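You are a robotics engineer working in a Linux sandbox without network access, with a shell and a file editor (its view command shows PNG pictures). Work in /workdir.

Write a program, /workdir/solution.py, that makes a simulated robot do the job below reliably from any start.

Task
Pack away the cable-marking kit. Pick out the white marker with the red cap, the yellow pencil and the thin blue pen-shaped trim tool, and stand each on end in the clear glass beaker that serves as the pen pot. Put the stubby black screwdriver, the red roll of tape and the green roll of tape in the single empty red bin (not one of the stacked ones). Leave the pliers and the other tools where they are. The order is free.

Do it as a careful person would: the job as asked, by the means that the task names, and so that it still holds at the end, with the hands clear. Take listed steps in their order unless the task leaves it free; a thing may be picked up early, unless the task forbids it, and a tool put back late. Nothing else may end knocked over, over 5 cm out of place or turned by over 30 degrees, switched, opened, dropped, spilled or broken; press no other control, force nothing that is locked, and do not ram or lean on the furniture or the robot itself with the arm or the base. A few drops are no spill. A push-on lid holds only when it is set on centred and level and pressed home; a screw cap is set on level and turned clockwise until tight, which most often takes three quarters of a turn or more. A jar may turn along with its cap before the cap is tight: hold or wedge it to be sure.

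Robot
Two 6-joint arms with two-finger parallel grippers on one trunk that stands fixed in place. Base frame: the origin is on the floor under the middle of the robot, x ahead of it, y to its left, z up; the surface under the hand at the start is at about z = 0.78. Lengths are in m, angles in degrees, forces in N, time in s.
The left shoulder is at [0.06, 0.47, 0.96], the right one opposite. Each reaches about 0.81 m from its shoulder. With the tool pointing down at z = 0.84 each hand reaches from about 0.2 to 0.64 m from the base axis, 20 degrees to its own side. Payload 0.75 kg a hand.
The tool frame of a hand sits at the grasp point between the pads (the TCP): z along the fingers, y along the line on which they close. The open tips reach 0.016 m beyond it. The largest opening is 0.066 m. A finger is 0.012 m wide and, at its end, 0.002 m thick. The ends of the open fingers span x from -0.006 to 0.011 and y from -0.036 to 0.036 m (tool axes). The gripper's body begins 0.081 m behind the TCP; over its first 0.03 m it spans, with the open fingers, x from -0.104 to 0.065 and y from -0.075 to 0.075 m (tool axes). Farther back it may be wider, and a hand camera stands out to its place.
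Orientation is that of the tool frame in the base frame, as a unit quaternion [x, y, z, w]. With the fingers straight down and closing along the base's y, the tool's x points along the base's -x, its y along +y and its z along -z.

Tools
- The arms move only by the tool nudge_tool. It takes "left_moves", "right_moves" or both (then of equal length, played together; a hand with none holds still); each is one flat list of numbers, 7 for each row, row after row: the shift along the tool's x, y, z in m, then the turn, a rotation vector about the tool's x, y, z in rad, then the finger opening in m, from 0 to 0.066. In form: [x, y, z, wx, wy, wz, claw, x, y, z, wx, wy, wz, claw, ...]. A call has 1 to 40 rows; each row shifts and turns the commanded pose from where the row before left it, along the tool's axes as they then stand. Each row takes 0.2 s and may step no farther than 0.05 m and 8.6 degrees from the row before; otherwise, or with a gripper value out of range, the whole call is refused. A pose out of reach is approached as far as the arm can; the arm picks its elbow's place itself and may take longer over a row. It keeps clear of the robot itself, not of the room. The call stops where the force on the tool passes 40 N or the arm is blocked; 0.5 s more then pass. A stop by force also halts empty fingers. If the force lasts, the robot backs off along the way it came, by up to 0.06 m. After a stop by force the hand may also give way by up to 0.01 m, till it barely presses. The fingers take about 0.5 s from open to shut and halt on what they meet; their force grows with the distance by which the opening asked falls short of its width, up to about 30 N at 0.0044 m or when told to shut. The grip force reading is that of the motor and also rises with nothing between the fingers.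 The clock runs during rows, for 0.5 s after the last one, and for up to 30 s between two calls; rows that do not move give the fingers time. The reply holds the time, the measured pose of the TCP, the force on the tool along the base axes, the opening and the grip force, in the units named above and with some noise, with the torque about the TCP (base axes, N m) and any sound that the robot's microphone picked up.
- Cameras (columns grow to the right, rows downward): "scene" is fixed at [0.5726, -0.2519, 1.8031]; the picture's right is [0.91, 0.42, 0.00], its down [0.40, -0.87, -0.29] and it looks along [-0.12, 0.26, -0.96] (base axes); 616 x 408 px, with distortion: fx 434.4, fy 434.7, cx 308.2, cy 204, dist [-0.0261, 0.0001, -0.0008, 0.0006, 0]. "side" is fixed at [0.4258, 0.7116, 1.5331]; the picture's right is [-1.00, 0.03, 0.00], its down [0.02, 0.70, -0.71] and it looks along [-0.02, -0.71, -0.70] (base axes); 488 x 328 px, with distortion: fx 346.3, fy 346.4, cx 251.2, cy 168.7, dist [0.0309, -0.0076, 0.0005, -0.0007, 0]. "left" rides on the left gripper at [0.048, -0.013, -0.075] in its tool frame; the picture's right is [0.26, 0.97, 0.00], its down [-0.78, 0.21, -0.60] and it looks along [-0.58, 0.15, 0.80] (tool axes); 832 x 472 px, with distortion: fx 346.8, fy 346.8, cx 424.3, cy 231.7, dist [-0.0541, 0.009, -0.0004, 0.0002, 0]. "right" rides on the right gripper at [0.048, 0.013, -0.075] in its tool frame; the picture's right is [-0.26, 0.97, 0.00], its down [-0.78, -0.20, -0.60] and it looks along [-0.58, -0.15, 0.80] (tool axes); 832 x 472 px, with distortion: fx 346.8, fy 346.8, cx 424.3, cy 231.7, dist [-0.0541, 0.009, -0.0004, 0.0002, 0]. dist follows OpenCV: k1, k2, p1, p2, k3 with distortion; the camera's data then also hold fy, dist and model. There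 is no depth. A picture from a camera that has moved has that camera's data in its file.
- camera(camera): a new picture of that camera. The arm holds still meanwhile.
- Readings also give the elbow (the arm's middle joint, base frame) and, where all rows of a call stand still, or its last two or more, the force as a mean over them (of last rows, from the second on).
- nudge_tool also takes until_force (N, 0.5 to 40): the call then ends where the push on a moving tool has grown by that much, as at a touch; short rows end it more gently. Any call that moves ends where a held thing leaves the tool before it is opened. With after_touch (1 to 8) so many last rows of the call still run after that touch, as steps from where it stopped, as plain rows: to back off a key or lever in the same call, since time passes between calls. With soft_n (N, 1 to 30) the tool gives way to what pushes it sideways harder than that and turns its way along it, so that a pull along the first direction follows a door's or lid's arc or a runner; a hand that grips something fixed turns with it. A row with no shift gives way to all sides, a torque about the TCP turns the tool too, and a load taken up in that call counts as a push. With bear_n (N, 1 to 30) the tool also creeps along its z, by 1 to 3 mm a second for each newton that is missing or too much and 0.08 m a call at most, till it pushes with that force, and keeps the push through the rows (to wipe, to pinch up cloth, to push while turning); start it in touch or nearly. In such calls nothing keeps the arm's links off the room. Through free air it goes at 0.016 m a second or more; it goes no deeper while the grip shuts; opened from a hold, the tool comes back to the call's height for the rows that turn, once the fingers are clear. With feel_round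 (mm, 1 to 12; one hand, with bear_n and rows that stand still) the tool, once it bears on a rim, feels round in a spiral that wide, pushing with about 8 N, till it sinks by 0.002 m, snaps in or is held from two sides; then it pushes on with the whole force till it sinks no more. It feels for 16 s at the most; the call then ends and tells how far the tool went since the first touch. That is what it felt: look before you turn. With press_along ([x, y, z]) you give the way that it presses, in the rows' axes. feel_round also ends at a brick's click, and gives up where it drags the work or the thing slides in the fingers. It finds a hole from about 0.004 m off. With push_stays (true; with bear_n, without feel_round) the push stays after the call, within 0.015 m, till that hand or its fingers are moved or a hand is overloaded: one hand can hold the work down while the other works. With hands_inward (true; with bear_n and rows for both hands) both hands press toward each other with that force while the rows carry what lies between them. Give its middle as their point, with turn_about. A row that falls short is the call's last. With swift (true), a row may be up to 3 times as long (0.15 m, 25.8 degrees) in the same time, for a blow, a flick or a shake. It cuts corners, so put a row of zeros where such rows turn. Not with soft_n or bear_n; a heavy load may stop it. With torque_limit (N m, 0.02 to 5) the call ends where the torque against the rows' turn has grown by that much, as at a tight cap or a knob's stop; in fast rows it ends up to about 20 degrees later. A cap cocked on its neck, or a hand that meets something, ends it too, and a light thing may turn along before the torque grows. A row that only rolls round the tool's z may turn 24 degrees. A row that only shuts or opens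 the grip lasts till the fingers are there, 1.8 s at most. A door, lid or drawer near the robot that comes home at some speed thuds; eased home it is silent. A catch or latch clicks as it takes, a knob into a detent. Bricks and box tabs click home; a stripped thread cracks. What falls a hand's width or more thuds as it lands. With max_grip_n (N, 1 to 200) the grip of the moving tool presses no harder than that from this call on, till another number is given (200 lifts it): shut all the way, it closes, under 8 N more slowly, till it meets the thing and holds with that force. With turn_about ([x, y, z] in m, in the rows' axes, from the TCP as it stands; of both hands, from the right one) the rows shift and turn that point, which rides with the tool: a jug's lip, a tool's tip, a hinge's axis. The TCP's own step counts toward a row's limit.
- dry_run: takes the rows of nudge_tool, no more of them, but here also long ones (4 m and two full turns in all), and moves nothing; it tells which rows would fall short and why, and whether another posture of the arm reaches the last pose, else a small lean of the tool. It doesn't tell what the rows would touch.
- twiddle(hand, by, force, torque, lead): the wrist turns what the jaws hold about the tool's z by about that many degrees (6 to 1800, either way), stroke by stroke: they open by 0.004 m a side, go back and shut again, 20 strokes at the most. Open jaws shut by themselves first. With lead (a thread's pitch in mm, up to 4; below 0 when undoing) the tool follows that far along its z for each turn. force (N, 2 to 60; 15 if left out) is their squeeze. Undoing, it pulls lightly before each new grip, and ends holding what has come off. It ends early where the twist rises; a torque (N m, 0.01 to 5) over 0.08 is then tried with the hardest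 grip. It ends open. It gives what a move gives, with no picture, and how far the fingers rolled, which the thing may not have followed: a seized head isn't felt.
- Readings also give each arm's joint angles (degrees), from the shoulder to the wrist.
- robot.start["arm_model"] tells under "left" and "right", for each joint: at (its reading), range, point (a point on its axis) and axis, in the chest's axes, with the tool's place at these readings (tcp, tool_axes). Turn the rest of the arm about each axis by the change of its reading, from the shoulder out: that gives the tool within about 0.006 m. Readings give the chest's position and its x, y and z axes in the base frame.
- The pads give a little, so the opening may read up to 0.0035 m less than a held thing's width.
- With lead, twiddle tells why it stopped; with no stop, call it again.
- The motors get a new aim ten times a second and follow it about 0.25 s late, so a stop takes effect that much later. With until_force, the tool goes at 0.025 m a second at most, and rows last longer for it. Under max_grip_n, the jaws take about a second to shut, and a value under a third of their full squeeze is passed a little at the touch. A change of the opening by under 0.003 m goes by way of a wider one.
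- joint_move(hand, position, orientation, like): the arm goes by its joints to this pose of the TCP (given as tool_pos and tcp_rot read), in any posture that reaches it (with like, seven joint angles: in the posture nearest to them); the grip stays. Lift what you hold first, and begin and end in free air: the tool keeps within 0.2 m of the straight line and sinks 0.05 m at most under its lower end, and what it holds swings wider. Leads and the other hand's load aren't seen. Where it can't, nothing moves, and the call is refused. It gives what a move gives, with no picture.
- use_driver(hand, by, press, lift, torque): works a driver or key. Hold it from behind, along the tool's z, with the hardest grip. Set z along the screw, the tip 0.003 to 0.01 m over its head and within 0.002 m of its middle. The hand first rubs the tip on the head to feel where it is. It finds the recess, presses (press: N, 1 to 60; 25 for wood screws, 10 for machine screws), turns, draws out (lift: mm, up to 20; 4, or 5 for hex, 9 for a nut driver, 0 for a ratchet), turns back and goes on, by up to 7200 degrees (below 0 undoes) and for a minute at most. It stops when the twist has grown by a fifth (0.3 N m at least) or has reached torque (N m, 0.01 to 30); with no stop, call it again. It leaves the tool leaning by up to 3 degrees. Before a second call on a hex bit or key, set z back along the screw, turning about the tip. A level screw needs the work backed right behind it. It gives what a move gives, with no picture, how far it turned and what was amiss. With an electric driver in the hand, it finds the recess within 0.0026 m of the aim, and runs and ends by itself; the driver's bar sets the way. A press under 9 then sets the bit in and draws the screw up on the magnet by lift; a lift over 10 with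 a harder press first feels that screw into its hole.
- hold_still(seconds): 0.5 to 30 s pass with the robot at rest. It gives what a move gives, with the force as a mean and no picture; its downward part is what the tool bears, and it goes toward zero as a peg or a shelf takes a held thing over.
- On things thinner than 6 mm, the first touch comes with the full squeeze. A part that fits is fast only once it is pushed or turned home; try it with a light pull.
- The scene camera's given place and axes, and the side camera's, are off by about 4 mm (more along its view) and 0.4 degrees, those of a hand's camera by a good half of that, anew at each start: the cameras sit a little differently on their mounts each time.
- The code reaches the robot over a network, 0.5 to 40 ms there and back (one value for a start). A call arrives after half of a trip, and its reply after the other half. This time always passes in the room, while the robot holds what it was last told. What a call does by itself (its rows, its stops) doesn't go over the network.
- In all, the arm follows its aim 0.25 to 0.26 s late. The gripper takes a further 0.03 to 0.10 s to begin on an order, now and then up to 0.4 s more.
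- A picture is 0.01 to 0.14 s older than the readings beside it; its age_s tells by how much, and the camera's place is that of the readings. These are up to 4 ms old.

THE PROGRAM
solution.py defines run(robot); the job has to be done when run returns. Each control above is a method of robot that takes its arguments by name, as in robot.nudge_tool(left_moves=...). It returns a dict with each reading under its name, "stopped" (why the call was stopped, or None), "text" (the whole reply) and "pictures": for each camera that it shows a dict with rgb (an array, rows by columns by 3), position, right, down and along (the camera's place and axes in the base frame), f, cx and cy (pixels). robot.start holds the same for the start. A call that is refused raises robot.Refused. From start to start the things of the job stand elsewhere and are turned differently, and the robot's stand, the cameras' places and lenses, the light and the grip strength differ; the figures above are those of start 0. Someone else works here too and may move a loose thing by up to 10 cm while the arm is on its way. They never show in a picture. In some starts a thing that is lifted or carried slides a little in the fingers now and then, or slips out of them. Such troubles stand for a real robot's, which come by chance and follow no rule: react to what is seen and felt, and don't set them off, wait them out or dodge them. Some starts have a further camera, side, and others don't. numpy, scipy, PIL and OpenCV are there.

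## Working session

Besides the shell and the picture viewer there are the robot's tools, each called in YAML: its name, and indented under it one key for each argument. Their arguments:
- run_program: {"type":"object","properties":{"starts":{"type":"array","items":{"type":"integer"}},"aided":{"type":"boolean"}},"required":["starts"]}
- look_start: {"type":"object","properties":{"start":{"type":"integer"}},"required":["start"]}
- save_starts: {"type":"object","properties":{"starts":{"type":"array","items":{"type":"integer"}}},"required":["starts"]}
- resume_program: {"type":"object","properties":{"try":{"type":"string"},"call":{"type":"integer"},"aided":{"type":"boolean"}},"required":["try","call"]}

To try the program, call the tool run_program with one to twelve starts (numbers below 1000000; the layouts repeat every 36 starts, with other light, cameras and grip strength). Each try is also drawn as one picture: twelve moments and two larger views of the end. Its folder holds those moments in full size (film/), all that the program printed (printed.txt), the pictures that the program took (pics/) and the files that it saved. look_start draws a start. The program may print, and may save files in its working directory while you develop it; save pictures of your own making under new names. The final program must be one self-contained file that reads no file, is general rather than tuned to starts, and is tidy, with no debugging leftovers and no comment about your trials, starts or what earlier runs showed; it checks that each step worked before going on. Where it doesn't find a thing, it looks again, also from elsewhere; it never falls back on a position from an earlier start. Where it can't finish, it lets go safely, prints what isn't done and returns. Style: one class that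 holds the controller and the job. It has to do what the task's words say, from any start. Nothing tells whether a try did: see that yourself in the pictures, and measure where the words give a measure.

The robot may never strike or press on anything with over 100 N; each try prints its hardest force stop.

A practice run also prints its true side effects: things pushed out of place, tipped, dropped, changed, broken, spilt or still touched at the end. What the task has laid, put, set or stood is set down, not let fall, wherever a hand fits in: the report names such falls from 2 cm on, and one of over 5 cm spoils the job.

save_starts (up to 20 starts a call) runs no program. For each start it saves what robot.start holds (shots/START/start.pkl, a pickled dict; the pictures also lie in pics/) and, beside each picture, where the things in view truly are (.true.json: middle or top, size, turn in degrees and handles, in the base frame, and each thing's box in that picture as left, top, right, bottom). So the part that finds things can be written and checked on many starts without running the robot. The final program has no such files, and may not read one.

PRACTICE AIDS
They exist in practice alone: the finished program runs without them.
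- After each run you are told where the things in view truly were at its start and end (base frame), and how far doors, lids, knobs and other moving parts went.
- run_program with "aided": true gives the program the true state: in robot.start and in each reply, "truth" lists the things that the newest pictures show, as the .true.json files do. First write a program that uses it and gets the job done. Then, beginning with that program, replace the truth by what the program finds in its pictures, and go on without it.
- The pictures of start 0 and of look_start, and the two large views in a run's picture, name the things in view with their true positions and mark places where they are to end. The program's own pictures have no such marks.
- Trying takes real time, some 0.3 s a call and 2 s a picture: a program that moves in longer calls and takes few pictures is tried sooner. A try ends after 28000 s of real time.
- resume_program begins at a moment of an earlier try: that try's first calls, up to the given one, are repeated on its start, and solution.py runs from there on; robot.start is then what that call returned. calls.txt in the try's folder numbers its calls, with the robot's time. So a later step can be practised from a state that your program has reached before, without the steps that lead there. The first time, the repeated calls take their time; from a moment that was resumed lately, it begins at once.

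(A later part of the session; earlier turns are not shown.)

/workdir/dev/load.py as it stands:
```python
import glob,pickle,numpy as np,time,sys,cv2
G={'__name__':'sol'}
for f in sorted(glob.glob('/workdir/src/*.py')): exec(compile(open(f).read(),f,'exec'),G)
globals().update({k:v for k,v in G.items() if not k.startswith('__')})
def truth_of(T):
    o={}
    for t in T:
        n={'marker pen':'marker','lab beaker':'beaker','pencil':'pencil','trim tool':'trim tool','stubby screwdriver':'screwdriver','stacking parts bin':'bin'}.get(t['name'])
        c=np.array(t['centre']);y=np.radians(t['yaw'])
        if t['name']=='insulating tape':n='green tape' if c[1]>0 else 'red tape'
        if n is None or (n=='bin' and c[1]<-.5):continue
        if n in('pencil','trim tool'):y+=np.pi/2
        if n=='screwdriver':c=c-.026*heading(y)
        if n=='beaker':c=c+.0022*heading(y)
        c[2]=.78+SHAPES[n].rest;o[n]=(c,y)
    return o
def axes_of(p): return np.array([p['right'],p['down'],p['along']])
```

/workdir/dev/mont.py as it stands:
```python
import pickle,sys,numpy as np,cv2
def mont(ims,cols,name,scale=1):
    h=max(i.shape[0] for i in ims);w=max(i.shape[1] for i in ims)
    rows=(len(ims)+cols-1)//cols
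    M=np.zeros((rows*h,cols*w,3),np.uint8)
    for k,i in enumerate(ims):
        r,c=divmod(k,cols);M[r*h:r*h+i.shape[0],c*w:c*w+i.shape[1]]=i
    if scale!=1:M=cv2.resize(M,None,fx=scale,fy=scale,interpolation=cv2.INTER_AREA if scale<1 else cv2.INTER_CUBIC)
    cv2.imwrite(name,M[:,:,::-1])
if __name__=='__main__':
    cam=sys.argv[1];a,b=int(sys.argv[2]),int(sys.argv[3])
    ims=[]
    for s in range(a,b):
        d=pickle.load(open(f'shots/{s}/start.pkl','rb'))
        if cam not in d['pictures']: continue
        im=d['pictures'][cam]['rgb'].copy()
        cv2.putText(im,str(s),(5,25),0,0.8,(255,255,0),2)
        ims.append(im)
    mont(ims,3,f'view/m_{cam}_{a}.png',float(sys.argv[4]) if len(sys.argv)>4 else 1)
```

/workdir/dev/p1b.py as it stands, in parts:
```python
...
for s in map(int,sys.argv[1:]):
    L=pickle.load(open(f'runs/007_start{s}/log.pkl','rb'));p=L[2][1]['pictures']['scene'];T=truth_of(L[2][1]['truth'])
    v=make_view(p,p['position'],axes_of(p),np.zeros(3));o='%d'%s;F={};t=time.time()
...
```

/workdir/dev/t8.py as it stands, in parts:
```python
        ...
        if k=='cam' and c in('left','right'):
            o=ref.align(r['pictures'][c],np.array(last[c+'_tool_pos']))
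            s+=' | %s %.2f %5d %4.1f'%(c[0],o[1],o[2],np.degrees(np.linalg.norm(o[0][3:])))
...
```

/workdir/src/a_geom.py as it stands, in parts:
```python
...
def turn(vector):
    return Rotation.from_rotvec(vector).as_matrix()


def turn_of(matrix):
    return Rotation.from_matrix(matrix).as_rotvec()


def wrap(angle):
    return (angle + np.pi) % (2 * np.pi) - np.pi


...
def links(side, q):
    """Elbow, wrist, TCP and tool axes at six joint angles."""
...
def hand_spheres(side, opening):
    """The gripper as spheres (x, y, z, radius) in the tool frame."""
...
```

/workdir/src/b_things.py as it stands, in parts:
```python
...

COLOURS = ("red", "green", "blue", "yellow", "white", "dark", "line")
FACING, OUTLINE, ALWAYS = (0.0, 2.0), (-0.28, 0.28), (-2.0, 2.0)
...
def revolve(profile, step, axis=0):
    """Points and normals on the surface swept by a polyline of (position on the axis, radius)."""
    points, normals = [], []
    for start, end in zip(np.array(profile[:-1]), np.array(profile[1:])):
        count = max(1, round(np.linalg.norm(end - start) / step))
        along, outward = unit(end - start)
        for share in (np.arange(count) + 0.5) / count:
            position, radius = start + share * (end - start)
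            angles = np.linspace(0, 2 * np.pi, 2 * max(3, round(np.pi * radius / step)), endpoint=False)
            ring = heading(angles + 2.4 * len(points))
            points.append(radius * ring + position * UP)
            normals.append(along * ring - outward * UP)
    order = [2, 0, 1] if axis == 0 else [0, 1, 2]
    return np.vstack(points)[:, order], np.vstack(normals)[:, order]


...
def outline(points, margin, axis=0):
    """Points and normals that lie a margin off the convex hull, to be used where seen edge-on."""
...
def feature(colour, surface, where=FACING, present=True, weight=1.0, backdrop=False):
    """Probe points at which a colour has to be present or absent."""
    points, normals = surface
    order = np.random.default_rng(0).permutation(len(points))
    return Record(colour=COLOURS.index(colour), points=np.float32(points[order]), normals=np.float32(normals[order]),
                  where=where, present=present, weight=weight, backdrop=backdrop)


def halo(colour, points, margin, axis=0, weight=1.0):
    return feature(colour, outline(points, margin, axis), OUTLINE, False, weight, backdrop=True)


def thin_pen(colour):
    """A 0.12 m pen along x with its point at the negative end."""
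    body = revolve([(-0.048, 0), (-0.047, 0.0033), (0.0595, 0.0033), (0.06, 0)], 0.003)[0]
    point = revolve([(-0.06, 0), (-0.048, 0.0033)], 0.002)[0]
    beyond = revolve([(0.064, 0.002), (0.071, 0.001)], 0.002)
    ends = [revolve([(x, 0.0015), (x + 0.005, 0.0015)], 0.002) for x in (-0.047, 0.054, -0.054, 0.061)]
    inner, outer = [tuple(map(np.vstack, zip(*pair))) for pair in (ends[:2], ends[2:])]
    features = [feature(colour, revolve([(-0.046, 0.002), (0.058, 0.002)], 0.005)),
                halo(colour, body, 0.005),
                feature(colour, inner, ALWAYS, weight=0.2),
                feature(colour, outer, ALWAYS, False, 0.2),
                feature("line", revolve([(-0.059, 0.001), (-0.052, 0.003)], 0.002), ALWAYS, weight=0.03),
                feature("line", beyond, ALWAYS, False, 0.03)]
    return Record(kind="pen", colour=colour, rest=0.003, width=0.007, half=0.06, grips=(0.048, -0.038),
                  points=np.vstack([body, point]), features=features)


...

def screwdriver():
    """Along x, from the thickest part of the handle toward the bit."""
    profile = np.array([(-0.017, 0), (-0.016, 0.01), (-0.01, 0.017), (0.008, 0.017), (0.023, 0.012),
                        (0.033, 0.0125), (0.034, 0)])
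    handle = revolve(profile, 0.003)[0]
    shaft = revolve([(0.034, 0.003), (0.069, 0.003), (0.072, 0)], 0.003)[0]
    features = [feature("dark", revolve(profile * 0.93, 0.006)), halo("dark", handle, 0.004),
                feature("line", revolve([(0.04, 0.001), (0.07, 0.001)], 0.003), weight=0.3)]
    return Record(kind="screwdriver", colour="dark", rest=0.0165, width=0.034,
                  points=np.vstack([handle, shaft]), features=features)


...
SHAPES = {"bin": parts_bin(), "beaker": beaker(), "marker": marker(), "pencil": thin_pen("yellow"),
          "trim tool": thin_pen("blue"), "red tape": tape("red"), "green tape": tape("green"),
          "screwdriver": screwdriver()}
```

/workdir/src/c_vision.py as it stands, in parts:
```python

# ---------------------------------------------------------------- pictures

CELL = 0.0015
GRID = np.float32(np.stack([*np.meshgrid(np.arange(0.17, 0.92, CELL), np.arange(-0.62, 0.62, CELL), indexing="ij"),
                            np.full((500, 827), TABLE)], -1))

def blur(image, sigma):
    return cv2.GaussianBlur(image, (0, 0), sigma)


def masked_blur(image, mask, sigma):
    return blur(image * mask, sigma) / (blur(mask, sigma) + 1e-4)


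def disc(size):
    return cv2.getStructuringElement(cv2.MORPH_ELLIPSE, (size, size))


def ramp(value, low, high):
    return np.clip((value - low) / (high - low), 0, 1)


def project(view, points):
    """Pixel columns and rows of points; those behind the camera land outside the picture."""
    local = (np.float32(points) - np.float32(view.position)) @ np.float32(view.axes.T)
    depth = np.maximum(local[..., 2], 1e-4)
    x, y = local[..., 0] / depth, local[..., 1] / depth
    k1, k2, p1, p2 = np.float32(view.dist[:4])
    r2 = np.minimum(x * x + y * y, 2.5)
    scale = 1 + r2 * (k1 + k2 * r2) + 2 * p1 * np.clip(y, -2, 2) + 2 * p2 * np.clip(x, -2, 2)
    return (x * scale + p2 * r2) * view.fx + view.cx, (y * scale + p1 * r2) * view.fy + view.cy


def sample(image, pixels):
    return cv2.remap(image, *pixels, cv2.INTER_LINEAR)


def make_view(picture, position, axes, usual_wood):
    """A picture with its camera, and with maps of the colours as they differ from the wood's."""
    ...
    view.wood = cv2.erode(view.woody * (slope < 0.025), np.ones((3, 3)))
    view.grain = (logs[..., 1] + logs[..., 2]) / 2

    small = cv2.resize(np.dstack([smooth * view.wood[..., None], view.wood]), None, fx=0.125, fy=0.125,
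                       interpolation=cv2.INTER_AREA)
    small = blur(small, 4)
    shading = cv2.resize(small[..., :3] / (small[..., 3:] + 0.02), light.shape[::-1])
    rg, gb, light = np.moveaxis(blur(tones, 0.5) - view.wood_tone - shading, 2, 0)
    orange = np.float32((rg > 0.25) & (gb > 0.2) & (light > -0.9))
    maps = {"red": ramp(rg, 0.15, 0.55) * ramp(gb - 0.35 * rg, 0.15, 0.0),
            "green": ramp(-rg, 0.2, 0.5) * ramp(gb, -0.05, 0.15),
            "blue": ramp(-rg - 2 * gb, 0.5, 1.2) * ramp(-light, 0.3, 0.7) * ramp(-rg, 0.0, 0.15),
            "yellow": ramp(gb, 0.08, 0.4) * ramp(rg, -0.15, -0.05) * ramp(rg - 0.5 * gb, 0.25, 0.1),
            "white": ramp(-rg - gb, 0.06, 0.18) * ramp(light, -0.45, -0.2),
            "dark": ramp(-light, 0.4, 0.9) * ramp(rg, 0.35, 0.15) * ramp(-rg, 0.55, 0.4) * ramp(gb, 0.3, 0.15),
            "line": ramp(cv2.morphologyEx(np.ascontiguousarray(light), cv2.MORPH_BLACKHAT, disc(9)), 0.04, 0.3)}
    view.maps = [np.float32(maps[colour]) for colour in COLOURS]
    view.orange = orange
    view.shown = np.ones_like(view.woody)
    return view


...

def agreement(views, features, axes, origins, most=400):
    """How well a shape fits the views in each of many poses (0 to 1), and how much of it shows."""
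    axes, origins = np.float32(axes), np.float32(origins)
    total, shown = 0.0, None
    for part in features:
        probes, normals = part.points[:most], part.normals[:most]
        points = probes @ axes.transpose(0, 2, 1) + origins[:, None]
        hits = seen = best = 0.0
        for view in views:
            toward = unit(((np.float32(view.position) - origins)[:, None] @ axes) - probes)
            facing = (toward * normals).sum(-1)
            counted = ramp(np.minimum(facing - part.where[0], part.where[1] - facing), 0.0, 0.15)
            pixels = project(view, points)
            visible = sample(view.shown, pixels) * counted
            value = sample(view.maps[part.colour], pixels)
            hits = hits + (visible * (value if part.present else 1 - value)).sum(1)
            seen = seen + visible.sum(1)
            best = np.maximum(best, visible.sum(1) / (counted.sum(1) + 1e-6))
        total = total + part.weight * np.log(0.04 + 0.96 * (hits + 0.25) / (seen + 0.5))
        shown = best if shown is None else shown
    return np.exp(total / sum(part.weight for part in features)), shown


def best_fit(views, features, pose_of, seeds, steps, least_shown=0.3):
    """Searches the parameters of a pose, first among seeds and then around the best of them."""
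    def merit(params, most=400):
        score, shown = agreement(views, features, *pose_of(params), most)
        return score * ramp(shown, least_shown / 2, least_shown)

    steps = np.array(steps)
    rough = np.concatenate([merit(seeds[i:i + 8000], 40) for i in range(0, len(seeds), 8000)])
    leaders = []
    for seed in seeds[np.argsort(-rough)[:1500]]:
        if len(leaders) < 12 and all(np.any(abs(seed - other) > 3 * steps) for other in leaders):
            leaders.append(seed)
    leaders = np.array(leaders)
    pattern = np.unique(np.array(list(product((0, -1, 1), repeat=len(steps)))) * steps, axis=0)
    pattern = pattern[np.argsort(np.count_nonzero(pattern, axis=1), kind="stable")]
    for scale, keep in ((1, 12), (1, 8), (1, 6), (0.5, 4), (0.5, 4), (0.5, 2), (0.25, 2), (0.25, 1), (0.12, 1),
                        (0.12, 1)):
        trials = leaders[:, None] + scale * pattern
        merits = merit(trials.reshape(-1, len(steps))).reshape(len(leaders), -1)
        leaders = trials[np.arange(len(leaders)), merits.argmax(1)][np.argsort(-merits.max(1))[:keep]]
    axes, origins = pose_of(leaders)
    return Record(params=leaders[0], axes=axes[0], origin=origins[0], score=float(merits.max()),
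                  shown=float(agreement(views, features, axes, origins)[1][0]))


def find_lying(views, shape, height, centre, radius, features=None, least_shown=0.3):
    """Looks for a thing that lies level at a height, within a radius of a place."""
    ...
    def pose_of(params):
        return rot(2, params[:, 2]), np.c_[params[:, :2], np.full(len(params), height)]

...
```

View /workdir/view/a.png

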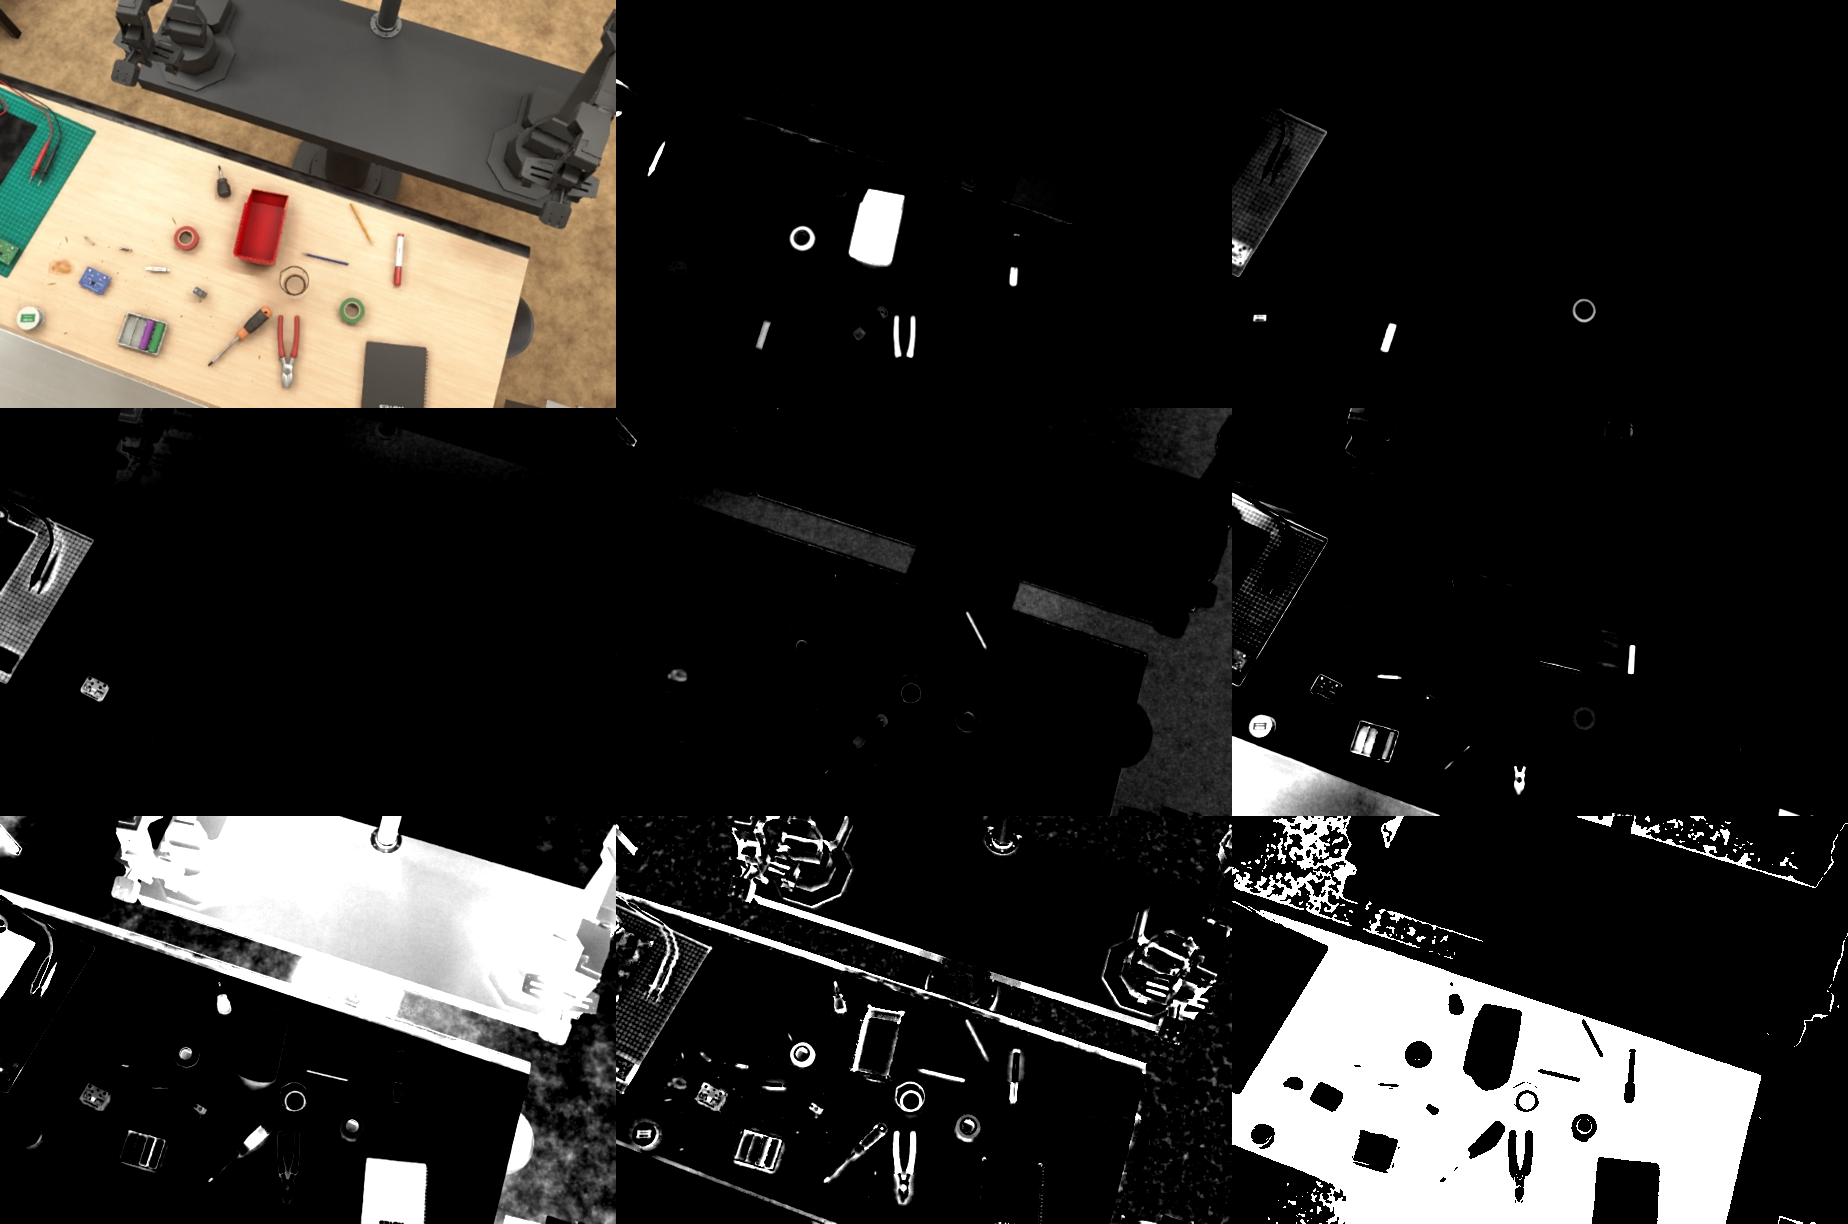

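```bash
cd /workdir; python3 - <<'EOF'
import re
def sub(f,a,b):
    s=open(f).read();assert s.count(a)==1,(a,s.count(a));open(f,'w').write(s.replace(a,b))
B='src/b_things.py';C='src/c_vision.py'
sub(B,'"white", "dark", "line")','"white", "dark", "orange", "wood", "line")')
sub(B,'halo(colour, body, 0.005),\n','halo(colour, body, 0.005, weight=2.0),\n                feature("wood", outline(body, 0.008), OUTLINE, weight=0.5, backdrop=True),\n')
sub(B,'''                feature("line", revolve([(0.04, 0.001), (0.07, 0.001)], 0.003), weight=0.3)]''',
'''                feature("line", revolve([(0.04, 0.001), (0.07, 0.001)], 0.003), weight=0.3),
                feature("wood", outline(handle, 0.012), OUTLINE, weight=0.5, backdrop=True),
                feature("orange", revolve([(-0.032, 0.008), (0.05, 0.008)], 0.005), present=False, weight=4.0)]''')
sub(C,'''    orange = np.float32((rg > 0.25) & (gb > 0.2) & (light > -0.9))
''','''    blueness = np.exp(light - gb) - np.exp(light + rg)
''')
sub(C,'''ramp(-rg - 2 * gb, 0.5, 1.2) * ramp(-light, 0.3, 0.7) * ramp(-rg, 0.0, 0.15),''','''ramp(blueness, 0.06, 0.22) * ramp(-light, 0.2, 0.55) * ramp(-gb, 0.05, 0.2),''')
sub(C,'''            "line": ramp''','''            "orange": ramp(rg, 0.15, 0.3) * ramp(gb - 0.35 * rg, 0.0, 0.12),
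            "wood": view.woody,
            "line": ramp''')
sub(C,'    view.orange = orange\n','')
sub(C,'ramp(-rg, 0.2, 0.5) * ramp(gb, -0.05, 0.15)','ramp(-rg, 0.15, 0.4) * ramp(gb, -0.05, 0.12)')
sub(C,'np.exp(total / sum(part.weight for part in features))','np.exp(total / 2)')
sub(C,'''    rough = np.concatenate([merit(seeds[i:i + 8000], 40) for i in range(0, len(seeds), 8000)])
    leaders = []
    for seed in seeds[np.argsort(-rough)[:1500]]:
        if len(leaders) < 12 and all(np.any(abs(seed - other) > 3 * steps) for other in leaders):
            leaders.append(seed)
''','''    for parts, most, keep in ((2, 24, 2500), (None, 48, 2500)):
        rough = [merit(seeds[i:i + 8000], parts, most) for i in range(0, len(seeds), 8000)]
        seeds = seeds[np.argsort(-np.concatenate(rough))[:keep]]
    leaders = []
    while len(seeds) and len(leaders) < 12:
        leaders.append(seeds[0])
        seeds = seeds[np.any(abs(seeds - seeds[0]) > 4 * steps, axis=1)]
''')
sub(C,'''    def merit(params, most=400):
        score, shown = agreement(views, features, *pose_of(params), most)''','''    def merit(params, parts=None, most=400):
        score, shown = agreement(views, features[:parts], *pose_of(params), most)''')
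open(C,'a').write('''
def relief(grain, mask, fine, coarse):
    """The wood grain between two scales, at an even contrast."""
    band = masked_blur(grain, mask, fine) - masked_blur(grain, mask, coarse)
    return np.clip(band / np.sqrt(masked_blur(band * band, mask, 8) + 4e-6), -2.5, 2.5) * mask


def match_grain(view, reference, pivot, search):
    """True place and axes of a hand camera and their information matrix, or None if no match is found."""
    grain = masked_blur(view.grain, view.wood, 1.0)
    reach = max(1.8 * (view.position[2] - TABLE), 0.25)

    def moved(motion):
        spin = turn(motion[3:])
        return Record(**{**vars(view), "position": spin @ (view.position - pivot) + pivot + motion[:3],
                         "axes": view.axes @ spin.T})

    def flatten(motion, grid):
        camera = moved(motion)
        pixels = project(camera, grid)
        near = np.linalg.norm(grid - np.float32(camera.position), axis=-1) < reach
        return sample(grain, pixels), np.float32(near & (sample(view.wood, pixels) > 0.9))

    rows, columns = np.nonzero(flatten(np.zeros(6), GRID[::4, ::4])[1])
    if len(rows) < 150:
        return None
    window = np.s_[max(rows.min() * 4 - 16, 0):rows.max() * 4 + 16,
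                   max(columns.min() * 4 - 16, 0):columns.max() * 4 + 16]
    grid, prior = GRID[window], np.diag([0.015 ** -2] * 3 + [0.1 ** -2] * 3)

    def refine(motion, scales):
        wanted = reference.relief[scales][window]
        for _ in range(15):
            flat, mask = flatten(motion, grid)
            seen = relief(flat, mask, *scales)
            both = cv2.erode(mask * reference.wood[window], np.ones((3, 3))) > 0
            if both.sum() < 2000:
                return Record(motion=motion, likeness=0.0)
            slope = np.stack([cv2.Sobel(wanted + seen, -1, *order)[both] for order in ((0, 1), (1, 0))], 1)
            rays = grid[both] - moved(motion).position
            slope = np.c_[slope, -(slope * rays[:, :2]).sum(1) / rays[:, 2]] / (16 * CELL)
            jacobian = np.c_[slope, np.cross(grid[both] - pivot - motion[:3], slope)]
            misfit = (seen - wanted)[both]
            weighted = jacobian.T / (30 * (1 + misfit ** 2))
            step = 1.5 * np.linalg.solve(weighted @ jacobian + prior, weighted @ misfit - prior @ motion)
            motion = np.r_[motion[:3] + step[:3], turn_of(turn(step[3:]) @ turn(motion[3:]))]
            if abs(step[:3]).max() < 1e-4 and abs(step[3:]).max() < 5e-4:
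                break
        return Record(motion=motion, likeness=np.corrcoef(seen[both], wanted[both])[0, 1],
                      information=weighted @ jacobian)

    def guesses():
        wanted = cv2.copyMakeBorder(reference.relief[COARSE][window], 40, 40, 40, 40, cv2.BORDER_CONSTANT)
        found = []
        for yaw, tip in product(range(-9, 10, 3), ((0, 0), (4, 0), (-4, 0), (0, 4), (0, -4))):
            motion = np.r_[0, 0, 0, rad(tip), rad(yaw)]
            flat, mask = flatten(motion, grid)
            likeness = cv2.matchTemplate(wanted, relief(flat, mask, *COARSE), cv2.TM_CCORR) / (mask.sum() + 1)
            motion[:2] = (np.array(np.unravel_index(likeness.argmax(), likeness.shape)) - 40) * CELL
            found.append((likeness.max(), motion))
        return [motion for _, motion in sorted(found, key=lambda entry: -entry[0])[:4]]

    for guess in guesses() if search else [np.zeros(6)]:
        match = refine(refine(guess, COARSE).motion, FINE)
        if match.likeness > 0.68:
            camera = moved(match.motion)
            return Record(position=camera.position, axes=camera.axes, information=match.information,
                          likeness=match.likeness)
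    return None


def grain_reference(view):
    """The table's wood grain as the scene camera sees it, flattened onto the grid."""
    pixels = project(view, GRID)
    wood, grain = np.float32(sample(view.wood * view.shown, pixels) > 0.9), sample(view.grain, pixels)
    return Record(wood=wood, relief={scales: relief(grain, wood, *scales) for scales in (COARSE, FINE)})


def hide(view, spheres):
    """Marks as hidden what is dark within the outline of some spheres (x, y, z, radius) of the robot."""
    near = np.zeros(view.shown.shape, np.uint8)
    depths = (spheres[:, :3] - view.position) @ view.axes[2]
    for u, v, depth, radius in zip(*project(view, spheres[:, :3]), depths, spheres[:, 3]):
        if depth > 0.01 and max(abs(u), abs(v)) < 2000:
            cv2.circle(near, (int(u), int(v)), int(view.fx * radius / depth) + 2, 1, -1)
    dull = np.maximum(view.maps[COLOURS.index("dark")], view.maps[COLOURS.index("blue")]) > 0.15
    view.shown *= 1 - cv2.dilate(near * dull, disc(5))

''')
sub(C,'CELL = 0.0015\n','CELL = 0.0015\nCOARSE, FINE = (2, 8), (1.2, 5)\n')
EOF
cat >> dev/load.py <<'EOF'
def q_of(rep,side): return np.radians(np.array(rep[side+'_joint angles'])[[0,1,3,4,5,6]])
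def arm_spheres(side,q,op):
    e,w,p,R=links(side,q);h=hand_spheres(side,op)
    line=np.vstack([np.linspace(SHOULDER[side],e,10),np.linspace(e,w,10)])
    return np.vstack([np.c_[h[:,:3]@R.T+p,h[:,3]+.04],np.c_[line,np.full(20,.08)]])
def own_spheres(side,p,op):
    q=G['CAM'][side];Rc=axes_of(p);R=Rc.T@q[1];t=p['position']-R@q[0];h=hand_spheres(side,op)
    return np.c_[h[:,:3]@R.T+t,h[:,3]+.004]
d=pickle.load(open('/workdir/shots/0/start.pkl','rb'));G['CAM']={}
for s in SIDES:
    R=Rotation.from_quat(d[s+'_tcp_rot']).as_matrix();p=d['pictures'][s];G['CAM'][s]=(R.T@(p['position']-d[s+'_tool_pos']),axes_of(p)@R)
EOF
cat > dev/p1.py <<'EOF'
from load import *
from mont import mont
import os
def report(s,vs,T):
    o='%d'%s;F={};t=time.time()
    for n,sh in SHAPES.items():
        F[n]=find_lying(vs,sh,TABLE+sh.rest,np.array([.5,0]),.55)
    off=np.median([F[n].origin-T[n][0] for n in T],0)
    for n,f in F.items():
        e=(f.origin-T[n][0]-off)*1e3;a=np.degrees(wrap(f.params[2]-T[n][1])) if SHAPES[n].kind not in('tape','beaker') else 0
        o+='|%s %.2f %.0f/%.0f'%(n[:3],f.score,np.linalg.norm(e),abs(a))
    print(o,'%.0fs'%(time.time()-t))
for s in map(int,sys.argv[2:]):
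    L=pickle.load(open(f'runs/007_start{s}/log.pkl','rb'));p=L[2][1]['pictures']['scene'];T=truth_of(L[2][1]['truth'])
    v=make_view(p,p['position'],axes_of(p),np.zeros(3))
    for a in SIDES:hide(v,arm_spheres(a,q_of(L[1][1],a),.066))
    if sys.argv[1]=='s':report(s,[v],T);continue
    ref=grain_reference(v);vs=[v];t=time.time();o=''
    for k,r,c in L:
        if k=='move':last=r
        if k=='cam' and c in SIDES:
            p=r['pictures'][c];h=make_view(p,p['position'],axes_of(p),np.zeros(3));hide(h,own_spheres(c,p,.066))
            m=match_grain(h,ref,np.array(last[c+'_tool_pos']),True);o+=' %.2f'%(m.likeness if m else 0)
            h.position,h.axes=m.position,m.axes;vs.append(h)
    print(o,'%.0fs'%(time.time()-t));pickle.dump((vs,T),open(f'/tmp/views{s}.pkl','wb'));report(s,vs,T)
EOF
python3 dev/p1.py s 42 36 37 38 39 40 >/tmp/a.txt 2>&1 & python3 dev/p1.py s 47 41 43 44 45 46; wait; cat /tmp/a.txt; python3 dev/p1.py m 42 37 38  >/tmp/a.txt 2>&1 & python3 dev/p1.py m 47 41 46; wait; cat /tmp/a.txt
```

```text
47|bin 0.77 2/2|bea 0.83 1/0|mar 0.84 2/1|pen 0.82 4/0|tri 0.77 1/1|red 0.91 2/0|gre 0.88 0/0|scr 0.90 7/4 13s
41|bin 0.85 3/1|bea 0.91 2/0|mar 0.88 2/0|pen 0.71 5/1|tri 0.78 0/0|red 0.91 2/0|gre 0.94 4/0|scr 0.93 3/4 10s
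43|bin 0.86 3/0|bea 0.88 1/0|mar 0.92 0/0|pen 0.96 0/0|tri 0.93 3/0|red 0.95 2/0|gre 0.98 2/0|scr 0.92 1/4 10s
44|bin 0.90 1/0|bea 0.90 1/0|mar 0.88 2/0|pen 0.90 1/0|tri 0.77 0/1|red 0.92 1/0|gre 0.87 0/0|scr 0.95 3/3 9s
45|bin 0.89 1/0|bea 0.89 1/0|mar 0.85 1/1|pen 0.89 1/0|tri 0.74 1/1|red 0.90 1/0|gre 0.86 0/0|scr 0.92 4/2 13s
46|bin 0.85 1/1|bea 0.88 1/0|mar 0.80 3/0|pen 0.67 5/1|tri 0.80 5/180|red 0.92 2/0|gre 0.91 2/0|scr 0.69 137/139 9s
42|bin 0.77 2/1|bea 0.86 2/0|mar 0.78 1/1|pen 0.84 2/1|tri 0.60 1/1|red 0.87 3/0|gre 0.81 0/0|scr 0.87 3/0 10s
36|bin 0.85 2/0|bea 0.89 1/0|mar 0.91 2/0|pen 0.93 2/1|tri 0.90 1/0|red 0.94 1/0|gre 0.91 1/0|scr 0.80 5/1 10s
37|bin 0.79 3/0|bea 0.79 1/0|mar 0.69 2/0|pen 0.72 1/1|tri 0.45 520/137|red 0.93 3/0|gre 0.83 2/0|scr 0.94 5/3 10s
38|bin 0.86 4/179|bea 0.85 2/0|mar 0.89 2/0|pen 0.88 1/0|tri 0.68 1/0|red 0.91 1/0|gre 0.87 1/0|scr 0.92 4/7 8s
39|bin 0.86 2/1|bea 0.83 0/0|mar 0.86 2/0|pen 0.76 1/1|tri 0.56 4/1|red 0.91 2/0|gre 0.83 1/0|scr 0.79 433/5 8s
40|bin 0.84 4/0|bea 0.88 0/0|mar 0.85 3/1|pen 0.87 2/1|tri 0.48 579/44|red 0.91 1/0|gre 0.85 0/0|scr 0.95 4/4 11s
 0.87 0.90 0.82 0.87 0.84 0.87 24s
47|bin 0.89 0/0|bea 0.67 2/0|mar 0.88 2/0|pen 0.89 3/0|tri 0.77 0/1|red 0.92 3/0|gre 0.86 1/0|scr 0.72 5/3 91s
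 0.88 0.86 0.82 0.85 0.85 0.88 37s
41|bin 0.89 3/0|bea 0.74 2/0|mar 0.91 2/0|pen 0.83 9/180|tri 0.92 1/0|red 0.89 2/0|gre 0.95 4/0|scr 0.82 3/4 88s
 0.88 0.89 0.84 0.86 0.88 0.87 30s
46|bin 0.77 5/179|bea 0.73 1/0|mar 0.89 2/1|pen 0.81 1/3|tri 0.87 3/1|red 0.88 4/0|gre 0.93 1/0|scr 0.70 20/162 91s
 0.85 0.83 0.82 0.77 0.84 0.82 25s
42|bin 0.85 3/0|bea 0.64 1/0|mar 0.90 3/1|pen 0.93 2/1|tri 0.89 1/1|red 0.73 2/0|gre 0.89 3/0|scr 0.61 513/121 85s
 0.87 0.89 0.81 0.83 0.84 0.86 40s
37|bin 0.88 2/0|bea 0.67 1/0|mar 0.84 3/0|pen 0.89 2/2|tri 0.77 1/0|red 0.94 2/0|gre 0.92 2/0|scr 0.82 4/3 98s
 0.89 0.88 0.79 0.86 0.86 0.84 33s
38|bin 0.87 3/0|bea 0.71 1/0|mar 0.92 2/0|pen 0.94 0/1|tri 0.63 0/1|red 0.88 1/0|gre 0.90 1/0|scr 0.78 4/13 92s
```

```bash
cd /workdir; python3 - <<'EOF'
def sub(f,a,b):
    s=open(f).read();assert s.count(a)==1,(a,s.count(a));open(f,'w').write(s.replace(a,b))
C='src/c_vision.py'
s=open(C).read()
a=s.index('def project');b=s.index('def sample')
s=s[:a]+'''def through_lens(view, right, down, along):
    """Pixel columns and rows of points in the camera's axes; those behind it land outside the picture."""
    k1, k2, p1, p2 = (float(value) for value in view.dist[:4])
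    nearness = 1 / np.maximum(along, 1e-3)
    x, y = right * nearness, down * nearness
    r2 = np.minimum(x * x + y * y, 2.5)
    scale = 1 + r2 * (k1 + k2 * r2) + np.clip(2 * p1 * y + 2 * p2 * x, -0.01, 0.01)
    return (x * scale + p2 * r2) * view.fx + view.cx, (y * scale + p1 * r2) * view.fy + view.cy


def project(view, points):
    local = np.float32(view.axes) @ (np.float32(points) - np.float32(view.position)).reshape(-1, 3).T
    return through_lens(view, *local.reshape(3, *np.shape(points)[:-1]))


'''+s[b:]
a=s.index('def agreement');b=s.index('def best_fit')
s=s[:a]+'''def agreement(views, features, axes, origins, most=400):
    """How well a shape fits the views in each of many poses (0 to 1), and how much of it shows."""
    hits, seen = np.zeros((2, len(features), len(origins)))
    shown = 0.0
    for view in views:
        eye = np.einsum("hi,hij->hj", view.position - origins, axes)
        eye = np.float32(np.c_[eye, -np.ones(len(eye))] / np.linalg.norm(eye, axis=1, keepdims=True))
        frames = np.float32(view.axes @ np.dstack([axes, origins - view.position])).transpose(1, 0, 2)
        for i, part in enumerate(features):
            pixels = through_lens(view, *(frames @ part.points[:most].T))
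            facing = eye @ part.planes[:most].T
            counted = ramp(np.minimum(facing - part.where[0], part.where[1] - facing), 0.0, 0.15)
            visible = sample(view.shown, pixels) * counted
            value = sample(view.maps[part.colour], pixels)
            hits[i] += (visible * (value if part.present else 1 - value)).sum(1)
            seen[i] += visible.sum(1)
            if i == 0:
                shown = np.maximum(shown, visible.sum(1) / (counted.sum(1) + 1e-6))
    weights = np.array([part.weight for part in features])
    return np.exp(weights @ np.log(0.04 + 0.96 * (hits + 0.25) / (seen + 0.5)) / 2), shown


'''+s[b:]
open(C,'w').write(s)
sub('src/b_things.py','''    order = np.random.default_rng(0).permutation(len(points))
    return Record(colour=COLOURS.index(colour), points=np.float32(points[order]), normals=np.float32(normals[order]),
                  where=where, present=present, weight=weight, backdrop=backdrop)''','''    order = np.random.default_rng(0).permutation(len(points))
    return Record(colour=COLOURS.index(colour), points=np.float32(np.c_[points, np.ones(len(points))][order]),
                  planes=np.float32(np.c_[normals, (points * normals).sum(1)][order]),
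                  where=where, present=present, weight=weight, backdrop=backdrop)''')
EOF
cat > dev/v3.py <<'EOF'
from load import *
from mont import mont
ims=[]
for s,n in [(s,'trim tool') for s in(37,40,39,42,38,43)]+[(s,'screwdriver') for s in(39,46,42)]+[(s,'pencil') for s in(41,46,39)]:
    L=pickle.load(open(f'runs/007_start{s}/log.pkl','rb'));p=L[2][1]['pictures']['scene'];T=truth_of(L[2][1]['truth'])
    v=make_view(p,p['position'],axes_of(p),np.zeros(3));u,w=[int(x) for x in project(v,T[n][0])]
    sl=np.s_[w-35:w+35,u-35:u+35];im=p['rgb'][sl]
    ims.append(cv2.resize(np.vstack([im,np.uint8(v.maps[COLOURS.index(SHAPES[n].colour)][sl]*255)[...,None].repeat(3,2)]),None,fx=4,fy=4,interpolation=0))
    if n=='trim tool':
        f=im.reshape(-1,3).astype(float);k=np.argsort(f[:,0]/f[:,2])[10:50];print(s,f[k].mean(0).round(),np.median(f,0))
mont(ims,6,'view/a.png')
EOF
python3 dev/v3.py
```

```text
37 [44. 42. 44.] [218. 183. 153.]
40 [88. 81. 80.] [224. 187. 144.]
39 [77. 66. 68.] [224. 187. 146.]
42 [107.  94. 103.] [250. 222. 180.]
38 [56. 54. 58.] [161. 131. 104.]
43 [64. 61. 82.] [244. 194. 151.]/workdir/dev/v3.py:10: RuntimeWarning: divide by zero encountered in divide
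  f=im.reshape(-1,3).astype(float);k=np.argsort(f[:,0]/f[:,2])[10:50];print(s,f[k].mean(0).round(),np.median(f,0))
```

View /workdir/view/a.png

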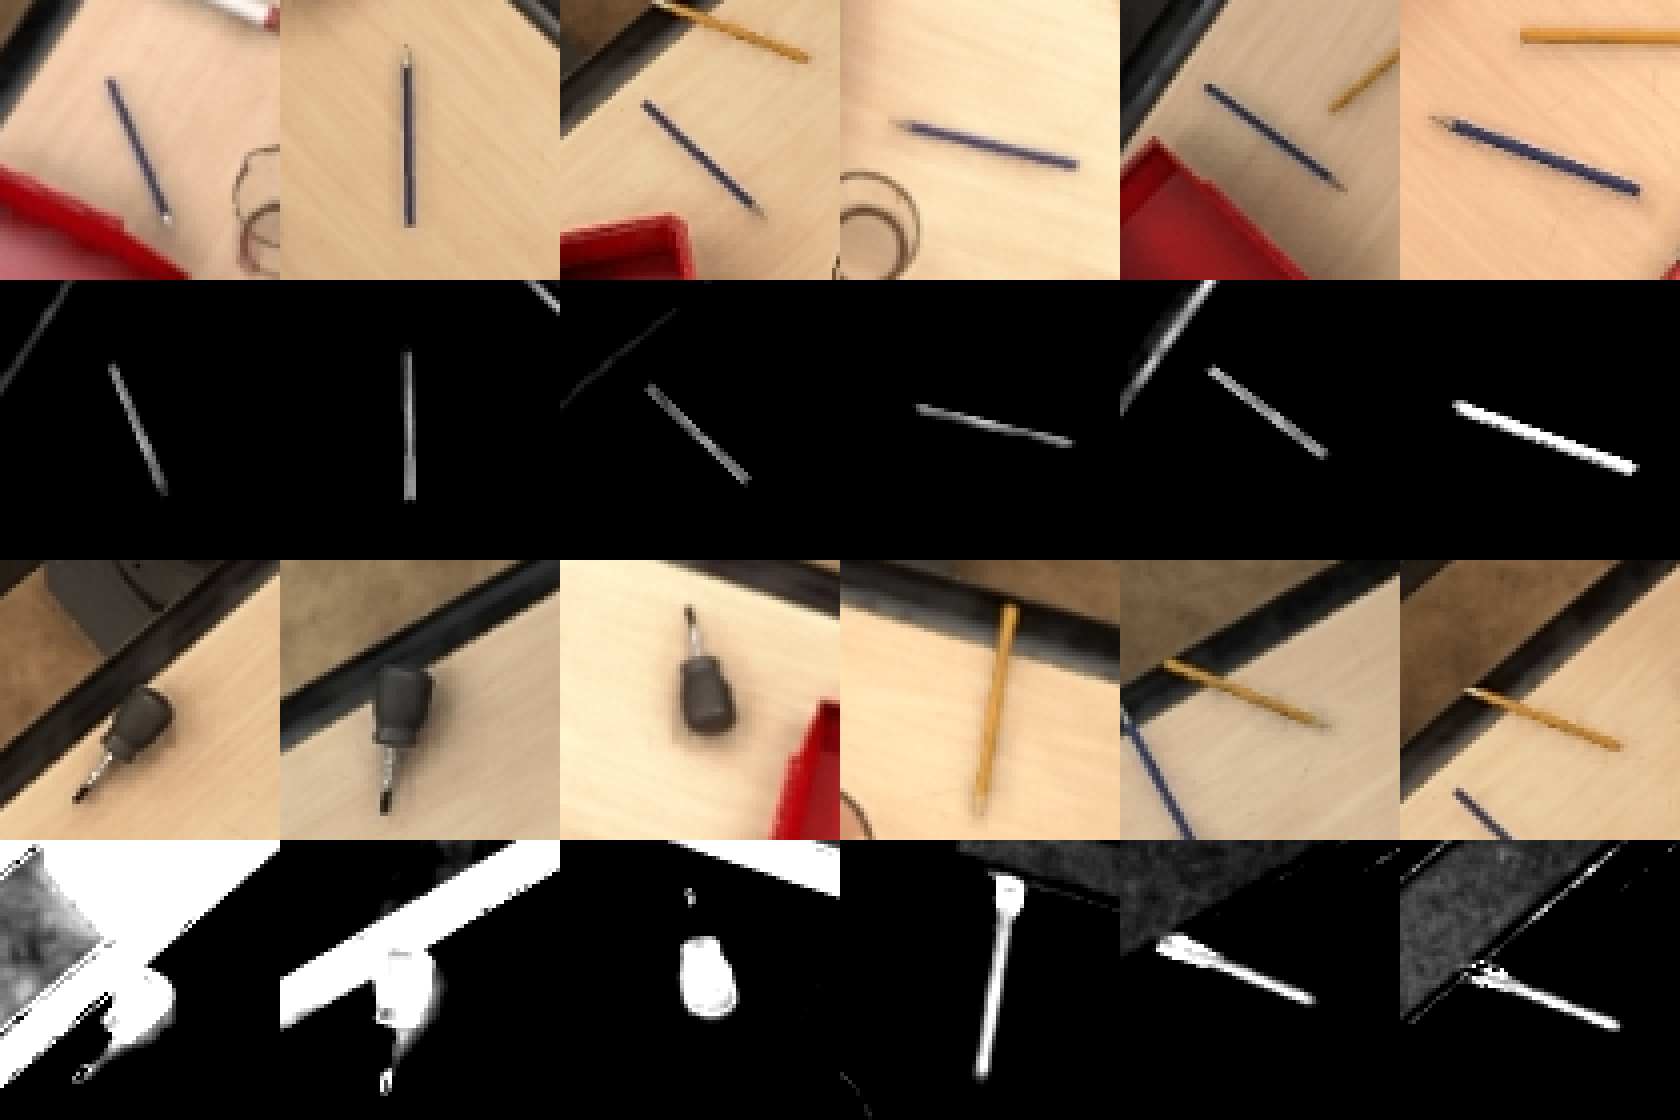

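```bash
cd /workdir; cat > dev/ed.py <<'EOF'
def sub(f,a,b):
    f='/workdir/src/'+f;s=open(f).read();assert s.count(a)==1,(a,s.count(a));open(f,'w').write(s.replace(a,b))
def cut(f,a,b,new):
    f='/workdir/src/'+f;s=open(f).read();i=s.index(a);j=s.index(b,i) if b else len(s);open(f,'w').write(s[:i]+new+s[j:])
EOF
cd dev; python3 - <<'EOF'
from ed import *
C='c_vision.py'
cut(C,'    blueness =','            "orange"','''    blueness = blur(np.exp(light - gb) - np.exp(light + rg), 0.7)
    maps = {"red": ramp(rg, 0.15, 0.55) * ramp(gb - 0.35 * rg, 0.15, 0.0),
            "green": ramp(-rg, 0.15, 0.4) * ramp(gb, -0.05, 0.12),
            "blue": ramp(blueness, 0.04, 0.13) * ramp(-light, 0.2, 0.55) * ramp(-gb, 0.05, 0.18),
            "yellow": (ramp(gb, 0.08, 0.35) * ramp(rg, -0.15, -0.05) * ramp(rg - 0.5 * gb, 0.25, 0.1)
                       * ramp(light, -1.2, -0.8)),
            "white": ramp(-rg - gb, 0.06, 0.18) * ramp(light, -0.45, -0.2),
            "dark": (ramp(-light - 1.5 * np.clip(rg + gb, -0.25, 0), 0.55, 1.0) * ramp(rg, 0.35, 0.15)
                     * ramp(-rg, 0.55, 0.4) * ramp(gb, 0.3, 0.15)),
''')
EOF
cd ..; cat > dev/v4.py <<'EOF'
from load import *
from mont import mont
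ims=[]
for s,ks in ((46,range(1,7)),(42,range(1,7)),(38,range(1,7)),(47,range(1,7))):
    vs,T=pickle.load(open(f'/tmp/views{s}.pkl','rb'));L=pickle.load(open(f'runs/007_start{s}/log.pkl','rb'))
    P=[None]+[r['pictures'][c] for k,r,c in L if k=='cam' and c in SIDES]
    sh=SHAPES['bin'];c,y=T['bin']
    po=lambda p:(rot(2,p[:,2]),np.c_[p[:,:2],np.full(len(p),TABLE)])
    fs=[best_fit(vs,sh.features,po,np.array([[c[0]+a,c[1]+b,y+d] for a in(-.008,0,.008) for b in(-.008,0,.008)]),(.004,.004,.04)) for d in(0,np.pi)];f=fs[0];print([x.score for x in fs],[round(float(agreement([vs[0]],sh.features,x.axes[None],x.origin[None])[0][0]),2) for x in fs])
    for k in ks:
        v=vs[k];X=sh.points@f.axes.T+f.origin
        if agreement([v],sh.features,f.axes[None],f.origin[None])[1]<.85:continue
        u=np.stack(project(v,X),-1);im=cv2.resize(P[k]['rgb'],None,fx=2,fy=2)
        cv2.polylines(im,[cv2.convexHull(np.int32(u*2+1))],True,(0,255,255),1)
        for a in np.int32(u[np.isin(sh.points[:,2].round(4),(.079,))|((sh.points[:,1]>.0939)&(sh.points[:,2]>.0419))]*2+1):cv2.circle(im,tuple(map(int,a)),0,(255,255,0),-1)
        m=np.int32(u.mean(0)*2);im=cv2.getRectSubPix(im,(600,520),(float(m[0]),float(m[1])));ims.append(im)
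mont(ims[:9],3,'view/a.png')
EOF
python3 dev/v4.py
```

```text
[0.7319044954794929, 0.7625973087221222] [0.46, 0.81]
[0.839301385992757, 0.6528456529528606] [0.72, 0.66]
[0.8631559615833989, 0.6614523655698346] [0.76, 0.85]
[0.8862345197392951, 0.6888385666809929] [0.74, 0.68]
```

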